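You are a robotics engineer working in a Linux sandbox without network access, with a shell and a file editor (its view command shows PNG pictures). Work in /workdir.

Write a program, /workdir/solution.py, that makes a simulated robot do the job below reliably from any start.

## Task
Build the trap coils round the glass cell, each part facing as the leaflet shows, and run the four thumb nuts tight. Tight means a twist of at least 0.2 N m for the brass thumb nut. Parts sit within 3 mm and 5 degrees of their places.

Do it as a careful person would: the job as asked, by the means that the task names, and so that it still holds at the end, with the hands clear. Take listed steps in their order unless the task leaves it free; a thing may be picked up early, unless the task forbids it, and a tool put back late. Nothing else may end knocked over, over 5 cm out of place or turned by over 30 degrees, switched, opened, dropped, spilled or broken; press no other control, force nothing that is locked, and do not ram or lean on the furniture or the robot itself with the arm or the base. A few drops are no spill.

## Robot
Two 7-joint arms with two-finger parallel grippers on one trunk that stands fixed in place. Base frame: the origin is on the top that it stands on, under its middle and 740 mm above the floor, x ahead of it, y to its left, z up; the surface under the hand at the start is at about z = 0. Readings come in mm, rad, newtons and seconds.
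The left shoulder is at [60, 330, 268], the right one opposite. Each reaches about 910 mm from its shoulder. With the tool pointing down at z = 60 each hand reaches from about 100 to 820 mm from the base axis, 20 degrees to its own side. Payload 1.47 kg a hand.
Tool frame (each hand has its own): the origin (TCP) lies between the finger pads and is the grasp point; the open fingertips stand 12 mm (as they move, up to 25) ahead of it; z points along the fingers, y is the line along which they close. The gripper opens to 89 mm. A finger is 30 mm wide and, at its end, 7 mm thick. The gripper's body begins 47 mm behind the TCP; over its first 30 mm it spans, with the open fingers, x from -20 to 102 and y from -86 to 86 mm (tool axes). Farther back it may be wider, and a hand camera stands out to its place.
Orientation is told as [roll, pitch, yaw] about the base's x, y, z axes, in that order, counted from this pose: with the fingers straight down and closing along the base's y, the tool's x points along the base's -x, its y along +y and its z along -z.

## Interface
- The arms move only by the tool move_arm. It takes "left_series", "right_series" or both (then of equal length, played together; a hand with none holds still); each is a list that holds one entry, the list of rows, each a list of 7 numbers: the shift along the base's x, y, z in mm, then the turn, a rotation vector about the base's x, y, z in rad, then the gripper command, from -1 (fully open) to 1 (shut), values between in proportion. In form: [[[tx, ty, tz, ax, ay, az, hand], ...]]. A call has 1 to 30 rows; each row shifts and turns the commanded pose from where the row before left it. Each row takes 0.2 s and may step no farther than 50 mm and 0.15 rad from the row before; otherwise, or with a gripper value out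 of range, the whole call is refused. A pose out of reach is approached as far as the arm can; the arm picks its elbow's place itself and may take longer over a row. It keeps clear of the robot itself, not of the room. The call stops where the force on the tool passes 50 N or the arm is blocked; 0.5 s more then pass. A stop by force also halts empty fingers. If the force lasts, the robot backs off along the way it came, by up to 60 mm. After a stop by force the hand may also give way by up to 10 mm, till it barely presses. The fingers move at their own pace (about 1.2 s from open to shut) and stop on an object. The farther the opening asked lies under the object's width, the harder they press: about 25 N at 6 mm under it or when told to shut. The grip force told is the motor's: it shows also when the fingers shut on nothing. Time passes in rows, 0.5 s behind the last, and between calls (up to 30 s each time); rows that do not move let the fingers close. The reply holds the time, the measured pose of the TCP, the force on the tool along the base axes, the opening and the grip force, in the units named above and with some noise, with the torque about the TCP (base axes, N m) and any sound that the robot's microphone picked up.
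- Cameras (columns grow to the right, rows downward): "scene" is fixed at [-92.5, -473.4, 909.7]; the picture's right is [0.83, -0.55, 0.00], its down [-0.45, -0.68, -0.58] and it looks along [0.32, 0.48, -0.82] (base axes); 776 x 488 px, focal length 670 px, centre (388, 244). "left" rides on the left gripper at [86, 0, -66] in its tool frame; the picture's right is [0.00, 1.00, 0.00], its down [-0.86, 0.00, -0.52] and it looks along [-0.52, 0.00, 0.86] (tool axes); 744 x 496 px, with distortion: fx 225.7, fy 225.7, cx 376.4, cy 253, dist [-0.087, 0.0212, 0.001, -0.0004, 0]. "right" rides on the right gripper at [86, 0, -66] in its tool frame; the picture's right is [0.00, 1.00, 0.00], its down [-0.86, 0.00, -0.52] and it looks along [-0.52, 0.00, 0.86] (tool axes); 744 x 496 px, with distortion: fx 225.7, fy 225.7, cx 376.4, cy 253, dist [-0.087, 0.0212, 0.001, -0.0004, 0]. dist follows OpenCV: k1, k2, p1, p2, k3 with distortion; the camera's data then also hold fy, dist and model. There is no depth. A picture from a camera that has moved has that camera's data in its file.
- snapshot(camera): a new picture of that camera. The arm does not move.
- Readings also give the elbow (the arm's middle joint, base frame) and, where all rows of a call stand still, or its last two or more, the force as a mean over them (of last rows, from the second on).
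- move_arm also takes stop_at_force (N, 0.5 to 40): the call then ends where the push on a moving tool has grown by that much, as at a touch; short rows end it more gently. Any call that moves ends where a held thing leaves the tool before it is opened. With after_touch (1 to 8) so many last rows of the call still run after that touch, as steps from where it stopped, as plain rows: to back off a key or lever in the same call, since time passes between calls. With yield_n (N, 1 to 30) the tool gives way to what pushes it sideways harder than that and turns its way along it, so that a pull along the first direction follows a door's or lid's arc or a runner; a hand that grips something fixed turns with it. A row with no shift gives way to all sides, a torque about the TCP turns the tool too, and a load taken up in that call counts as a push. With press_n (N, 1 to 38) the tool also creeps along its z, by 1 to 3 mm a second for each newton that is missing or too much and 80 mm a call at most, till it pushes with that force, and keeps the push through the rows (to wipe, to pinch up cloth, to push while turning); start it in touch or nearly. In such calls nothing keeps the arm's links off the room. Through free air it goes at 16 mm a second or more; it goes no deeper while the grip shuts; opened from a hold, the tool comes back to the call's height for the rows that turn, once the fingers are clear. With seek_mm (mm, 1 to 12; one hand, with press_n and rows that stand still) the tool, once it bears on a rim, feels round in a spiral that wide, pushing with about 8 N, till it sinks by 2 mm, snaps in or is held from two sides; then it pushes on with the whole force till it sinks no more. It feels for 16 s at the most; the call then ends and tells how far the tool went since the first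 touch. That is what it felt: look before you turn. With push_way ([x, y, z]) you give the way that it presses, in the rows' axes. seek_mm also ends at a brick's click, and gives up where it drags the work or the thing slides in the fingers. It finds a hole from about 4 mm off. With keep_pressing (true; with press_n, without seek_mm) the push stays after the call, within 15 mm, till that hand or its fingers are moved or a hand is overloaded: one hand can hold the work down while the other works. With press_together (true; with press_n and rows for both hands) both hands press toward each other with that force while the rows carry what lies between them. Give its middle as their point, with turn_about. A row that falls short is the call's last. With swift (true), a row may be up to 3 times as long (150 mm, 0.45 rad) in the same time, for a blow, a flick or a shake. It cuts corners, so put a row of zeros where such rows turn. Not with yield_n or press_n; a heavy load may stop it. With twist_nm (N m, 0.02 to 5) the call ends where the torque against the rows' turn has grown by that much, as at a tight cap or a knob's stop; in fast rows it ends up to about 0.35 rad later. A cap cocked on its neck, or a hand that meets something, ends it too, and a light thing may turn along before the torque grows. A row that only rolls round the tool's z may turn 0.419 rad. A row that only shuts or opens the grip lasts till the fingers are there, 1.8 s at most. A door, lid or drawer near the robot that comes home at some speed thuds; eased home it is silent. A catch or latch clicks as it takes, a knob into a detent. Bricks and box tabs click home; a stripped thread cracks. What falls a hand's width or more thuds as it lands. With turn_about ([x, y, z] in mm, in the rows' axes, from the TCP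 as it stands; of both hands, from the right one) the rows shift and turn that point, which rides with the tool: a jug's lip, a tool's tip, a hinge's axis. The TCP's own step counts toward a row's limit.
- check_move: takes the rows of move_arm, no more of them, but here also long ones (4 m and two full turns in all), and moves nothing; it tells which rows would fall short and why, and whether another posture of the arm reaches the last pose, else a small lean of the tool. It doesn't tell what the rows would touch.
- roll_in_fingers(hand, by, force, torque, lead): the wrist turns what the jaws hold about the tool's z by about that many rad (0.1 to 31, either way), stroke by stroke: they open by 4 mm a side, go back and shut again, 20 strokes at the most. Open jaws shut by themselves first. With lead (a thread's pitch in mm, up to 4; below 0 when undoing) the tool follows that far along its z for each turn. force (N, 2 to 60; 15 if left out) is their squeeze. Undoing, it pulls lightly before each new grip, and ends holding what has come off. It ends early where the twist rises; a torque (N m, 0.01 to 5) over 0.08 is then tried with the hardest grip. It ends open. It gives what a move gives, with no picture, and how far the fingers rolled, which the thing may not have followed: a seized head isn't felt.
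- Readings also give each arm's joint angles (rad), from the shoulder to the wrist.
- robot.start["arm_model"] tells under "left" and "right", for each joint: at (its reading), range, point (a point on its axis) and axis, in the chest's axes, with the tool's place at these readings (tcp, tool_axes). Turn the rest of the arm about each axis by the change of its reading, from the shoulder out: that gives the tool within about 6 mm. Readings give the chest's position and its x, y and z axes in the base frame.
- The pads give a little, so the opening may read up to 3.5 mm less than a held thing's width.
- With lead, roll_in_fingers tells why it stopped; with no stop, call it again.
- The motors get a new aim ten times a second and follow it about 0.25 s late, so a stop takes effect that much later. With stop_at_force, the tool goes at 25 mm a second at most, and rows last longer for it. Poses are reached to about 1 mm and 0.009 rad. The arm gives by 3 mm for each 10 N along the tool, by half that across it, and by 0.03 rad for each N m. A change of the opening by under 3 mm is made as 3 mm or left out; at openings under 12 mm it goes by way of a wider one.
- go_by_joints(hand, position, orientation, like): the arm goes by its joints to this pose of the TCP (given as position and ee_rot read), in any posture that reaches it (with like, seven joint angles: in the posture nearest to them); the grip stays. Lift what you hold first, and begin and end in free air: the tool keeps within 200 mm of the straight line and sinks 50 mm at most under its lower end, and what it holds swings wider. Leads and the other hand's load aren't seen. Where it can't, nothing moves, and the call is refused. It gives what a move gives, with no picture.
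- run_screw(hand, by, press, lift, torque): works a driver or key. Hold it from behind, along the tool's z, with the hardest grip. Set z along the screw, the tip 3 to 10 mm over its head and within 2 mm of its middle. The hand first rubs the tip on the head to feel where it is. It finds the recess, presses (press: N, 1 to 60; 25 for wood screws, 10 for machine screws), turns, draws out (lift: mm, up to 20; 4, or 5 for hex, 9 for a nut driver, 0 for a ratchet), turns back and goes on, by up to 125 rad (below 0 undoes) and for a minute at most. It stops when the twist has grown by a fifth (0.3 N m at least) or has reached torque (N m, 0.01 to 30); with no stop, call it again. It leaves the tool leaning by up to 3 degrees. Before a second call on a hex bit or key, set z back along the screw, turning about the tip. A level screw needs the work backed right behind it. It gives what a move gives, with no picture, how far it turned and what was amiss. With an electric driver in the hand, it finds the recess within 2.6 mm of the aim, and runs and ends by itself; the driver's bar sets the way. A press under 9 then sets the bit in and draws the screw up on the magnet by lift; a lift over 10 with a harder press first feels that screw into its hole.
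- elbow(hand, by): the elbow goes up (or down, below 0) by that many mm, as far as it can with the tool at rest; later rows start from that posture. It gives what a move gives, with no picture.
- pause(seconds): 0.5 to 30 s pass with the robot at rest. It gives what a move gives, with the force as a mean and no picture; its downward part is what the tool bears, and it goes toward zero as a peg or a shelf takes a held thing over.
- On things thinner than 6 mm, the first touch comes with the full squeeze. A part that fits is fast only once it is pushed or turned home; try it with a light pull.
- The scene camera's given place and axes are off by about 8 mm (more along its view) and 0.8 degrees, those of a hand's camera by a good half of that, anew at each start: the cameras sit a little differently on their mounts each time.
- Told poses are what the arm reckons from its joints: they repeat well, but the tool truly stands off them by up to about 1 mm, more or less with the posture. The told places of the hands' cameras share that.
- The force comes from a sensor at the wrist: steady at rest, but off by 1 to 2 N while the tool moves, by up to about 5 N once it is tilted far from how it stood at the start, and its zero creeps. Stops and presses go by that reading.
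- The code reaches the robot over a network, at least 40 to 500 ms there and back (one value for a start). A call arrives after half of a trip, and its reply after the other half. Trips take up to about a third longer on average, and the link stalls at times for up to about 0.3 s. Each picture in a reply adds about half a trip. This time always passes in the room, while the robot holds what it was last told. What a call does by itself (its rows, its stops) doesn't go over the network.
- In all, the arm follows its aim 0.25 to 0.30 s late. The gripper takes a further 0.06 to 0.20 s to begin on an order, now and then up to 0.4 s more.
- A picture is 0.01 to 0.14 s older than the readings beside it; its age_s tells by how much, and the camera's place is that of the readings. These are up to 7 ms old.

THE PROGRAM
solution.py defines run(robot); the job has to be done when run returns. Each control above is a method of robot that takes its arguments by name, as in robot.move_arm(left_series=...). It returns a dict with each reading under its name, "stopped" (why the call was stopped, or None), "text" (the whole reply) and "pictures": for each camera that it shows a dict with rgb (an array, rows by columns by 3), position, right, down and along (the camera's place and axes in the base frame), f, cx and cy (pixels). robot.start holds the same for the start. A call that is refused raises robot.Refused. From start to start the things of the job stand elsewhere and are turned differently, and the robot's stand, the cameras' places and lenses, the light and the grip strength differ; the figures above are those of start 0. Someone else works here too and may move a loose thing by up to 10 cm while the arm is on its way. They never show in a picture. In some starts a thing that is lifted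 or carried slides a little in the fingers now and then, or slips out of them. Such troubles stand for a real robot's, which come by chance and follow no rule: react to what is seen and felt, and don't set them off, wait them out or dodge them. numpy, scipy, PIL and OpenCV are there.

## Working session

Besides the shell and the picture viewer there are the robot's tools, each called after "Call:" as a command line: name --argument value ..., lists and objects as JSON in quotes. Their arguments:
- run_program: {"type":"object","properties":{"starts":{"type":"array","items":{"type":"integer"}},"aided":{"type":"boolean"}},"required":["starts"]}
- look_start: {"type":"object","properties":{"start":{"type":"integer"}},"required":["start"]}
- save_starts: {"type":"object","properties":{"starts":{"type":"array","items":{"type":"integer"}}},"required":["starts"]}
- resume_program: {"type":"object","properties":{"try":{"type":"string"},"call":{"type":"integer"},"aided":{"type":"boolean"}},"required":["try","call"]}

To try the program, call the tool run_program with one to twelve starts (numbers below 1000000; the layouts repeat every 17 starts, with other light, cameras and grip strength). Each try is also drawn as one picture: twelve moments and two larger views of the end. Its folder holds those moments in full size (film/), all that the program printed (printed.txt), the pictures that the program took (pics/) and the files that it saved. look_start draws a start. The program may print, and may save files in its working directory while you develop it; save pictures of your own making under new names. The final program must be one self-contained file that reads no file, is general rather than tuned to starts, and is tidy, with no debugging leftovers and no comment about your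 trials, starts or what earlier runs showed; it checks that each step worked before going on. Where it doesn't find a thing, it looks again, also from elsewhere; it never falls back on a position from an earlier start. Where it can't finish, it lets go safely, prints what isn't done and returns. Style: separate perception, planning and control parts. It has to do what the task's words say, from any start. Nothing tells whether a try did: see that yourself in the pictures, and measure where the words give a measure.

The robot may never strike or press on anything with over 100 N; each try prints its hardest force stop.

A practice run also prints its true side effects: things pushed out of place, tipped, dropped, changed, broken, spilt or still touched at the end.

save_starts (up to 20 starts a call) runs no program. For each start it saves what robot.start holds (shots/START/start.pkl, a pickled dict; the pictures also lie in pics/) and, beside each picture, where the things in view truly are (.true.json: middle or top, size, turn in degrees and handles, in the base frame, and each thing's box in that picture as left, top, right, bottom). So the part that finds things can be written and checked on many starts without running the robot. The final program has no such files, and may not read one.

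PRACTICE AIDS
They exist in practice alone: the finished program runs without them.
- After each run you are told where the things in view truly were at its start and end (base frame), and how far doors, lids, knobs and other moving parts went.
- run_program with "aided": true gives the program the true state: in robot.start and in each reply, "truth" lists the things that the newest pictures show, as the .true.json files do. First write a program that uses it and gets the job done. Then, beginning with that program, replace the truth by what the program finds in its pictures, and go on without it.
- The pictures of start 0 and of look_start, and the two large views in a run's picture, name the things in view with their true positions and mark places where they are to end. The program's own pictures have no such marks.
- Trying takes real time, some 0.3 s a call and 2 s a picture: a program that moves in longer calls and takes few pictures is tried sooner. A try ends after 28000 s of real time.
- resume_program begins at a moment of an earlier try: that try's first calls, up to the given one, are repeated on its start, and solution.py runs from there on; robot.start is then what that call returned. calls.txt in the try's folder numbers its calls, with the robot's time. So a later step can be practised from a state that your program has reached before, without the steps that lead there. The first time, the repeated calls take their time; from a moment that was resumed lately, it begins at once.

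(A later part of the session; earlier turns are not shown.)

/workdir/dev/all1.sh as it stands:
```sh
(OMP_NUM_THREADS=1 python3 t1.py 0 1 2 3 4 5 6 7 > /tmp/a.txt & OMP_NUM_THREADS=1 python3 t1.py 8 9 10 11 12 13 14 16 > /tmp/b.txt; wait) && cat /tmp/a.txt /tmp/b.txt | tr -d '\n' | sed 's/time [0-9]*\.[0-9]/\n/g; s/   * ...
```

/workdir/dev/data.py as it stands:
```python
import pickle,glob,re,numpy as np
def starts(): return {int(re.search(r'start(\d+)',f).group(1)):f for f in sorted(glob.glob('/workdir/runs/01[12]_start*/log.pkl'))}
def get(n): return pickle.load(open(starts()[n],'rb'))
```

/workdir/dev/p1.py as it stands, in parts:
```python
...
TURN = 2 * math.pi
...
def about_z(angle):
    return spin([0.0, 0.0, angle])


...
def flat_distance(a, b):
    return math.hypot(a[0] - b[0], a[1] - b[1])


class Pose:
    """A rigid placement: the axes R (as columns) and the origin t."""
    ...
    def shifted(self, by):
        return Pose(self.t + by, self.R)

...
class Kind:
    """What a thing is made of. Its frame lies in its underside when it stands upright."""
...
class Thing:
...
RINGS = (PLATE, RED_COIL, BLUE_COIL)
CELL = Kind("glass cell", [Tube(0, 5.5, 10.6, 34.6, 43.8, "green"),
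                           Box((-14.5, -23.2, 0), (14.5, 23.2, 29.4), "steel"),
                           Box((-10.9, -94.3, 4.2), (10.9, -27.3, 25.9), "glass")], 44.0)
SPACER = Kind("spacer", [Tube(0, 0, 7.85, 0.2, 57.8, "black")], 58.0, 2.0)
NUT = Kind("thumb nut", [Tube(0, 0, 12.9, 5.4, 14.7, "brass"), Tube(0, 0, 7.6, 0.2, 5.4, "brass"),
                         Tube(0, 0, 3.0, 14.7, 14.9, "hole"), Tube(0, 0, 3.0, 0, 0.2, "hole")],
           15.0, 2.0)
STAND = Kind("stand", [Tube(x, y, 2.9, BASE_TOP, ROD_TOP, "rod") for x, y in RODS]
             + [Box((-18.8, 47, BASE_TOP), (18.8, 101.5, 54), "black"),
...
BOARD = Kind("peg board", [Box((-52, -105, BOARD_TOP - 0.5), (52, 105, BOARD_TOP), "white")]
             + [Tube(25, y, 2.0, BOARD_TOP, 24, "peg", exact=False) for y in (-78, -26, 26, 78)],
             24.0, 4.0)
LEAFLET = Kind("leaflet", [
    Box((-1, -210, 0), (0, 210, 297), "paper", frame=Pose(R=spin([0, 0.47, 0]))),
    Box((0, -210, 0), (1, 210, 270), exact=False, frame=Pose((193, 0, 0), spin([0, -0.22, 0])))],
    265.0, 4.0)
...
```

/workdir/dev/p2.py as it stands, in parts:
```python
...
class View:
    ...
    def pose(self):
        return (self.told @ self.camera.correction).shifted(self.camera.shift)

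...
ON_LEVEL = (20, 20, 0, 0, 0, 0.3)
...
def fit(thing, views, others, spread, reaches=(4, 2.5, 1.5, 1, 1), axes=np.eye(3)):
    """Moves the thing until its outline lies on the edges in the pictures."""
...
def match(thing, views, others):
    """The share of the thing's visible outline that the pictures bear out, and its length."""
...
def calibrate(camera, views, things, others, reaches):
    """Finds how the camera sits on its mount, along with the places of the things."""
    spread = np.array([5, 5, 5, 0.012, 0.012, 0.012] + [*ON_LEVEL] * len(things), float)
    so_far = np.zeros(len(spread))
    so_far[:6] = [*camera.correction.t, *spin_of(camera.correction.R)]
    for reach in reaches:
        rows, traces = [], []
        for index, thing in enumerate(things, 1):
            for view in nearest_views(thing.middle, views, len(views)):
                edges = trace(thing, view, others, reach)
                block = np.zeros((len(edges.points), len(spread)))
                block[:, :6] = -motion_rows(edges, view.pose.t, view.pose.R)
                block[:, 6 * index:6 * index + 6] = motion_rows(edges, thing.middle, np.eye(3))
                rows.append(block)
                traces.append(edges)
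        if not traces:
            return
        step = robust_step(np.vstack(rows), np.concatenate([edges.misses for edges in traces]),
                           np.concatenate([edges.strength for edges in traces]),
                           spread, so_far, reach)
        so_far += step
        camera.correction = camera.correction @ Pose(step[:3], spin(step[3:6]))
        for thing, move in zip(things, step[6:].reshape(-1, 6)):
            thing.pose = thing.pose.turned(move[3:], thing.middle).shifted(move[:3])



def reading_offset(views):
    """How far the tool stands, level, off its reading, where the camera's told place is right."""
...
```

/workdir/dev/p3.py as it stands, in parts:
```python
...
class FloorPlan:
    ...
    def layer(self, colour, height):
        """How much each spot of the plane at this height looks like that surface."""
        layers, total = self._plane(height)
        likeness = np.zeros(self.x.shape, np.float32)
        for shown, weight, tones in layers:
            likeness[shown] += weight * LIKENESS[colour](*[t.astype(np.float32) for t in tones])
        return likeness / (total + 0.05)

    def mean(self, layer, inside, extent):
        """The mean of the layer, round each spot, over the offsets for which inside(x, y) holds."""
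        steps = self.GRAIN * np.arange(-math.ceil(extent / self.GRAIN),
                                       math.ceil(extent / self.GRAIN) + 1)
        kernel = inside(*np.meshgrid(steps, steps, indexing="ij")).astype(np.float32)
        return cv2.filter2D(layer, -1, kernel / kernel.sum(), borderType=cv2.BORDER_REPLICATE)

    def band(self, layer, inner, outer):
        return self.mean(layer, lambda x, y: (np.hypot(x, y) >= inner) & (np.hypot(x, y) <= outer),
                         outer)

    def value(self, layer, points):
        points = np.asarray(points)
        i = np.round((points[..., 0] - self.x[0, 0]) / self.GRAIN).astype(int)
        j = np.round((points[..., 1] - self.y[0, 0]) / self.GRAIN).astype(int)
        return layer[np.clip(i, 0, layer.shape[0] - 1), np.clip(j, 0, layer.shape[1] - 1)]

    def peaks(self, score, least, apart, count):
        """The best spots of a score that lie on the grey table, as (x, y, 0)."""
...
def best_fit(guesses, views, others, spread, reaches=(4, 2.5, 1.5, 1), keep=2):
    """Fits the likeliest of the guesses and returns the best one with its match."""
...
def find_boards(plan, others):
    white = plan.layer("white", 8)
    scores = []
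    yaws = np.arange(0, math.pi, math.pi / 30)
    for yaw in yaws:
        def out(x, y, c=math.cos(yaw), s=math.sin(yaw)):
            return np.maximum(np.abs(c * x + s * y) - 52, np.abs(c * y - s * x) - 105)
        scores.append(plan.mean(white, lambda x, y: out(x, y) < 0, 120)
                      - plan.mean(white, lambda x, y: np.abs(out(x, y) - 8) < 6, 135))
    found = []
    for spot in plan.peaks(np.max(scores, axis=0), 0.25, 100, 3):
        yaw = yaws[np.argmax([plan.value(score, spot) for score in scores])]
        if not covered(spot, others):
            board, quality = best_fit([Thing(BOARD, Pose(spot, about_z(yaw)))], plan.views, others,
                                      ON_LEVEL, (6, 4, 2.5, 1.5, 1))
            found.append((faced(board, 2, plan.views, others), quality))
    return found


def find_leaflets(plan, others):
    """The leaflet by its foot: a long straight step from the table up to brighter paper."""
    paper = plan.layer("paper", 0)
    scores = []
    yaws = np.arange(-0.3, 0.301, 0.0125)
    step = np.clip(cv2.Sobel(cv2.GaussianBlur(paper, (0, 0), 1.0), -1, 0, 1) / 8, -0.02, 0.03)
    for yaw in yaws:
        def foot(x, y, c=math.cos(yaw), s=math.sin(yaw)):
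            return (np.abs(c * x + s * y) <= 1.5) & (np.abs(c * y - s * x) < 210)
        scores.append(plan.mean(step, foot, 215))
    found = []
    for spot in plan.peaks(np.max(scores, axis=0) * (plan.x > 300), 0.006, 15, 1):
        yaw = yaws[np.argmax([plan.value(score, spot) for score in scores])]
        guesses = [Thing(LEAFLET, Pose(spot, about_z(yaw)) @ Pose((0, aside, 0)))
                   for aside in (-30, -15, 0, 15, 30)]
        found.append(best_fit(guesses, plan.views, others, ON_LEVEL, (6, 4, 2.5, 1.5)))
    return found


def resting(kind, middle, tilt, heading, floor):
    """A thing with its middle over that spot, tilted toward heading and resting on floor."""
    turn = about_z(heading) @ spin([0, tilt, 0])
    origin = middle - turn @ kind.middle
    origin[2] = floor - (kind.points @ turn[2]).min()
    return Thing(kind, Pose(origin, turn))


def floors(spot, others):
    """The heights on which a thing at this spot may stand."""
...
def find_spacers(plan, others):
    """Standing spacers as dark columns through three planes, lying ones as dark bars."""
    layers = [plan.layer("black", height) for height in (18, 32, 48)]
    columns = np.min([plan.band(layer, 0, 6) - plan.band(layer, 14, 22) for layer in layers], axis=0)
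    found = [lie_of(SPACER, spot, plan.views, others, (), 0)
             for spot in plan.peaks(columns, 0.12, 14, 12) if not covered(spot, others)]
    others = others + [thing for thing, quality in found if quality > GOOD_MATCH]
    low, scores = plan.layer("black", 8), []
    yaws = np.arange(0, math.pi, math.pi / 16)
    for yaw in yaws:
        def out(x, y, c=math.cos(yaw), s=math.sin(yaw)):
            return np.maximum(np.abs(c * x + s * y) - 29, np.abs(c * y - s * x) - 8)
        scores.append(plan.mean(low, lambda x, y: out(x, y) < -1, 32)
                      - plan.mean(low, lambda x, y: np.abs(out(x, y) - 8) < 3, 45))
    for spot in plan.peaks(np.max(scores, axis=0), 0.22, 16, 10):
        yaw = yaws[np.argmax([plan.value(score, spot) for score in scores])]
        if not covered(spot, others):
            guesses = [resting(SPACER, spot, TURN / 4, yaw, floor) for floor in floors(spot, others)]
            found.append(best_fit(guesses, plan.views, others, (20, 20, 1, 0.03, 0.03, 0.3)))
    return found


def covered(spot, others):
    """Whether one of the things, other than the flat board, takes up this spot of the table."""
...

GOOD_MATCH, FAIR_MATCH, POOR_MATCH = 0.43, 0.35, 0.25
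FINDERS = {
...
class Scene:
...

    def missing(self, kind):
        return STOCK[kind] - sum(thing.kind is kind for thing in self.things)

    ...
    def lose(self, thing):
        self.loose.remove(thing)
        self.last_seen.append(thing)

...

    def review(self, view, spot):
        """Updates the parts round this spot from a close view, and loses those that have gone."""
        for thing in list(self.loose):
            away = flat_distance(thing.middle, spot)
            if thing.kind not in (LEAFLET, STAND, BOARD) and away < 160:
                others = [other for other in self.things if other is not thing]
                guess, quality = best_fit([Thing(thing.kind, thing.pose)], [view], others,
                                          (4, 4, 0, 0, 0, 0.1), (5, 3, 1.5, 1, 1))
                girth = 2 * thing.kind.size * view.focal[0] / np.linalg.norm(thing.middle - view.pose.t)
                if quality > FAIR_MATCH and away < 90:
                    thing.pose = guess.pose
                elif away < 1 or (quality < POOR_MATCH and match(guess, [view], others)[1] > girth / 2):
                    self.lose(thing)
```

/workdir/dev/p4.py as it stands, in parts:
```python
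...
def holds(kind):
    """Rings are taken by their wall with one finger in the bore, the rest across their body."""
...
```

```bash
cd /workdir/dev; python3 - <<'EOF'
import re
def sub(f, old, new):
    s = open(f).read(); assert s.count(old) == 1, (f, s.count(old), old); open(f, 'w').write(s.replace(old, new))

# ---- p2
sub('p2.py', "shifted(move[:3])\n\n\n\ndef reading", "shifted(move[:3])\n\n\ndef reading")

# ---- p3
sub('p3.py', '''    def mean(self, layer, inside, extent):
        """The mean of the layer, round each spot, over the offsets for which inside(x, y) holds."""
        steps = self.GRAIN * np.arange(-math.ceil(extent / self.GRAIN),
                                       math.ceil(extent / self.GRAIN) + 1)
        kernel = inside(*np.meshgrid(steps, steps, indexing="ij")).astype(np.float32)
        return cv2.filter2D(layer, -1, kernel / kernel.sum(), borderType=cv2.BORDER_REPLICATE)

    def band(self, layer, inner, outer):
        return self.mean(layer, lambda x, y: (np.hypot(x, y) >= inner) & (np.hypot(x, y) <= outer),
                         outer)
''', '''    def _offsets(self, extent):
        cells = math.ceil(extent / self.GRAIN)
        return np.meshgrid(*[self.GRAIN * np.arange(-cells, cells + 1)] * 2, indexing="ij")

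    @staticmethod
    def _filtered(layer, kernel):
        return cv2.filter2D(layer, -1, kernel.astype(np.float32), borderType=cv2.BORDER_REPLICATE)

    def band(self, layer, inner, outer):
        """The mean of the layer between these two distances from each spot."""
        distance = np.hypot(*self._offsets(outer))
        inside = (distance >= inner) & (distance <= outer)
        return self._filtered(layer, inside / inside.sum())

    def bar(self, layer, half, yaws, rim=0.0):
        """How well a rectangle round each spot covers the layer at its best yaw, and that yaw.

        With a rim, what the layer shows in a band that wide round the rectangle counts against it.
        """
        x, y = self._offsets(math.hypot(half[0] + 2 * rim, half[1] + 2 * rim))
        best, best_yaw = np.full_like(layer, -np.inf), np.zeros_like(layer)
        for yaw in yaws:
            c, s = math.cos(yaw), math.sin(yaw)
            out = np.maximum(np.abs(c * x + s * y) - half[0], np.abs(c * y - s * x) - half[1])
            inside, outside = out < 0, (out > rim) & (out < 2 * rim)
            score = self._filtered(layer, inside / inside.sum() - outside / max(outside.sum(), 1))
            best_yaw[score > best] = yaw
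            best = np.maximum(best, score)
        return best, best_yaw
''')
sub('p3.py', '''    white = plan.layer("white", 8)
    scores = []
    yaws = np.arange(0, math.pi, math.pi / 30)
    for yaw in yaws:
        def out(x, y, c=math.cos(yaw), s=math.sin(yaw)):
            return np.maximum(np.abs(c * x + s * y) - 52, np.abs(c * y - s * x) - 105)
        scores.append(plan.mean(white, lambda x, y: out(x, y) < 0, 120)
                      - plan.mean(white, lambda x, y: np.abs(out(x, y) - 8) < 6, 135))
    found = []
    for spot in plan.peaks(np.max(scores, axis=0), 0.25, 100, 3):
        yaw = yaws[np.argmax([plan.value(score, spot) for score in scores])]
        if not covered(spot, others):
            board, quality = best_fit([Thing(BOARD, Pose(spot, about_z(yaw)))], plan.views, others,
                                      ON_LEVEL, (6, 4, 2.5, 1.5, 1))
''', '''    score, yaws = plan.bar(plan.layer("white", 8), (52, 105), np.arange(30) * math.pi / 30, 6)
    found = []
    for spot in plan.peaks(score, 0.25, 100, 3):
        if not covered(spot, others):
            guess = Thing(BOARD, Pose(spot, about_z(plan.value(yaws, spot))))
            board, quality = best_fit([guess], plan.views, others, ON_LEVEL, (6, 4, 2.5, 1.5, 1))
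''')
sub('p3.py', '''    paper = plan.layer("paper", 0)
    scores = []
    yaws = np.arange(-0.3, 0.301, 0.0125)
    step = np.clip(cv2.Sobel(cv2.GaussianBlur(paper, (0, 0), 1.0), -1, 0, 1) / 8, -0.02, 0.03)
    for yaw in yaws:
        def foot(x, y, c=math.cos(yaw), s=math.sin(yaw)):
            return (np.abs(c * x + s * y) <= 1.5) & (np.abs(c * y - s * x) < 210)
        scores.append(plan.mean(step, foot, 215))
    found = []
    for spot in plan.peaks(np.max(scores, axis=0) * (plan.x > 300), 0.006, 15, 1):
        yaw = yaws[np.argmax([plan.value(score, spot) for score in scores])]
        guesses = [Thing(LEAFLET, Pose(spot, about_z(yaw)) @ Pose((0, aside, 0)))
                   for aside in (-30, -15, 0, 15, 30)]
''', '''    paper = cv2.GaussianBlur(plan.layer("paper", 0), (0, 0), 1.0)
    step = np.clip(cv2.Sobel(paper, -1, 0, 1) / 8, -0.02, 0.03)
    score, yaws = plan.bar(step, (1.5, 210), np.arange(-0.3, 0.301, 0.0125))
    found = []
    for spot in plan.peaks(score * (plan.x > 300), 0.006, 15, 1):
        foot = Pose(spot, about_z(plan.value(yaws, spot)))
        guesses = [Thing(LEAFLET, foot @ Pose((0, aside, 0))) for aside in (-30, -15, 0, 15, 30)]
''')
sub('p3.py', '''    low, scores = plan.layer("black", 8), []
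    yaws = np.arange(0, math.pi, math.pi / 16)
    for yaw in yaws:
        def out(x, y, c=math.cos(yaw), s=math.sin(yaw)):
            return np.maximum(np.abs(c * x + s * y) - 29, np.abs(c * y - s * x) - 8)
        scores.append(plan.mean(low, lambda x, y: out(x, y) < -1, 32)
                      - plan.mean(low, lambda x, y: np.abs(out(x, y) - 8) < 3, 45))
    for spot in plan.peaks(np.max(scores, axis=0), 0.22, 16, 10):
        yaw = yaws[np.argmax([plan.value(score, spot) for score in scores])]
        if not covered(spot, others):
            guesses = [resting(SPACER, spot, TURN / 4, yaw, floor) for floor in floors(spot, others)]
''', '''    score, yaws = plan.bar(plan.layer("black", 8), (28, 7), np.arange(16) * math.pi / 16, 6)
    for spot in plan.peaks(score, 0.22, 16, 10):
        if not covered(spot, others):
            guesses = [resting(SPACER, spot, TURN / 4, plan.value(yaws, spot), floor)
                       for floor in floors(spot, others)]
''')
s = open('p3.py').read()
s = s[:s.index('    def review(self')] + '''    def refine(self, views):
        """Fits the parts anew, once the cameras are known better."""
        for thing in self.loose:
            if thing.kind in PARTS:
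                thing.pose = best_fit([Thing(thing.kind, thing.pose)], views, self.besides(thing),
                                      (2, 2, 0, 0, 0, 0.03), (1.5, 1))[0].pose

    def review(self, view, target):
        """Updates the parts round the target from a close view, and loses those that have gone."""
        for thing in [thing for thing in self.loose if thing.kind in PARTS]:
            away = flat_distance(thing.middle, target.middle)
            if away > 160:
                continue
            guess, others = Thing(thing.kind, thing.pose), self.besides(thing)
            quality, length = match(guess, [view], others)
            fit(guess, [view], others, (4, 4, 0, 0, 0, 0.1), (5, 3, 1.5, 1, 1))
            fitted = match(guess, [view], others)[0]
            if fitted > max(quality, FAIR_MATCH) and away < 90:
                thing.pose = guess.pose
            found_again = any(flat_distance(old.middle, thing.middle) < 5 for old in self.sought)
            size = thing.kind.size * view.focal[0] / np.linalg.norm(thing.middle - view.pose.t)
            if thing is target:
                least = POOR_MATCH if found_again else GOOD_MATCH
            else:
                least = NO_MATCH if length > size and not found_again else 0.0
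            if max(quality, fitted) < least:
                self.lose(thing)
'''
s = s.replace("GOOD_MATCH, FAIR_MATCH, POOR_MATCH = 0.43, 0.35, 0.25", "GOOD_MATCH, FAIR_MATCH, POOR_MATCH, NO_MATCH = 0.43, 0.35, 0.25, 0.17")
s = s.replace('''    def missing(self, kind):''', '''    def besides(self, thing):
        return [other for other in self.obstacles if other is not thing]

    def missing(self, kind):''')
open('p3.py', 'w').write(s)
sub('p1.py', "STAND = Kind(", "PARTS = (*RINGS, CELL, SPACER, NUT)\nSTAND = Kind(")
EOF
/usr/bin/time -v python3 t1.py 13 2>&1 | grep -v "^\s[A-LN-Z]" | head -20; sh all1.sh
```

```text
bash: line 234: /usr/bin/time: No such file or directory
0 rings 4 leaflet .57 4.0mm peg board .71|FALSE .38 at [ 258. -246. 12.] stand .66 copper plate .69|.62 red coil .73 blue coil .70 glass cell .55 spacer .85|.81|.76|.74|FALSE .31 at [ 400. -332. 29.] thumb nut .85|.77|.73|.67 
1 rings 4 leaflet .71 peg board .61 stand .86 copper plate .76|.74 red coil .77 blue coil .68 glass cell .62 spacer .89|.80|.77|.72 thumb nut .78|.76|.69|.64 
2 rings 4 leaflet .58 peg board .70 stand .75 copper plate .73|.71 red coil .77 blue coil .69 glass cell .63 spacer .88|.86|.82 -1d|.81|FALSE .33 at [ 277. -403. 29.]|FALSE .31 at [ 202. -290. 15.] thumb nut .86|.77|.77|.55 
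3 rings 4 leaflet .63 peg board .61 stand .75 copper plate .76|.66 red coil .74 blue coil .70 glass cell .57 1d spacer .80|.77|.77|.69 thumb nut .79|.77|.66|.53 
4 rings 4 leaflet .62 3.7mm peg board .65|FALSE .32 at [ 297. -235. 12.] stand .78 copper plate .72|.68 red coil .80 blue coil .71 glass cell .65 spacer .92|.91|.87|.83 thumb nut .84|.79|.78|.77 
5 rings 4 leaflet .59 peg board .57 stand .62 copper plate .63|.60 red coil .78 blue coil .72 glass cell .63 spacer .79|.76|.76|.75 thumb nut .79|.77|.75 -10d|.52 
6 rings 4 leaflet .57 4.1mm peg board .65 stand .81 copper plate .78|.75 red coil .80 blue coil .72 glass cell .65 spacer .89|.89|.87|.85|FALSE .32 at [ 107. -177. 8.] thumb nut .85|.83|.80|.63 -1d 
7 rings 4 leaflet .50 3.1mm peg board .65 stand .74 copper plate .68|.61 red coil .69 -1d blue coil .67 glass cell .62 spacer .86|.82|.75|.67|FALSE .39 at [43. -4. 29.] thumb nut .79|.68|.59|.48 
8 rings 4 leaflet .49 4.0mm peg board .66 stand .55 copper plate .61|.56 red coil .74 blue coil .68 glass cell .62 spacer .73|.73|.69|.68 thumb nut .77|.74|.58|.53 
9 rings 4 leaflet .59 3.2mm peg board .76|FALSE .30 at [ 239. -246. 12.] stand .67 copper plate .72|.66 red coil .71 blue coil .69 glass cell .49 -1d spacer .84|.80|.79|.74|FALSE .37 at [ 138. -300. 8.]|FALSE .31 at [ 142. -331. 8.] thumb nut .86|.78|.71|.68 
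10 rings 4 leaflet .62 4.3mm peg board .64 stand .67 copper plate .75|.68 red coil .78 1d blue coil .79 glass cell .68 1d spacer .84|.83|.81|.78|FALSE .36 at [ 38. -119. 8.]|FALSE .36 at [ 115. -391. 8.] thumb nut .86|.78|.70|.64 
11 rings 4 leaflet .52 3.2mm peg board .73|FALSE .31 at [ 438. -247. 12.] stand .78 copper plate .74 1d|.60 1d red coil .68 blue coil .72 glass cell .61 spacer .87|.86|.81|.81|FALSE .39 at [ 580. -301. 8.] thumb nut .88|.86|.82|.76 
12 rings 4 leaflet .54 3.8mm peg board .67 stand .60 1d copper plate .73|.65 red coil .57 blue coil .50 -1d glass cell .61 spacer .78|.74|.72|.66 thumb nut .71|.69|.54|.50 -7d 
13 rings 4 leaflet .59 peg board .68|FALSE .36 at [ 439. -281. 12.] stand .71 copper plate .71 -1d|.61 red coil .71 blue coil .70 glass cell .59 spacer .86|.85|.85|.83 thumb nut .82|.74|.60|.60 
14 rings 4 leaflet .56 4.4mm -1d peg board .65 stand .66 copper plate .64|.61 red coil .83 blue coil .76 glass cell .65 spacer .91|.89|.88|.87|FALSE .32 at [ 437. -725. 7.] thumb nut .89|.86|.82|.60 
16 rings 4 leaflet .47 peg board .73 stand .64 copper plate .68 -1d|.62 -1d red coil .80 blue coil .67 glass cell .54 spacer .93|.87|.75|.68|FALSE .37 at [ 626. -355. 7.]|FALSE .34 at [ 625. -498. 8.]|FALSE .33 at [ 625. -482. 8.]|FALSE .30 at [ 626. -455. 8.] thumb nut .85|.74|.73|.63 
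```

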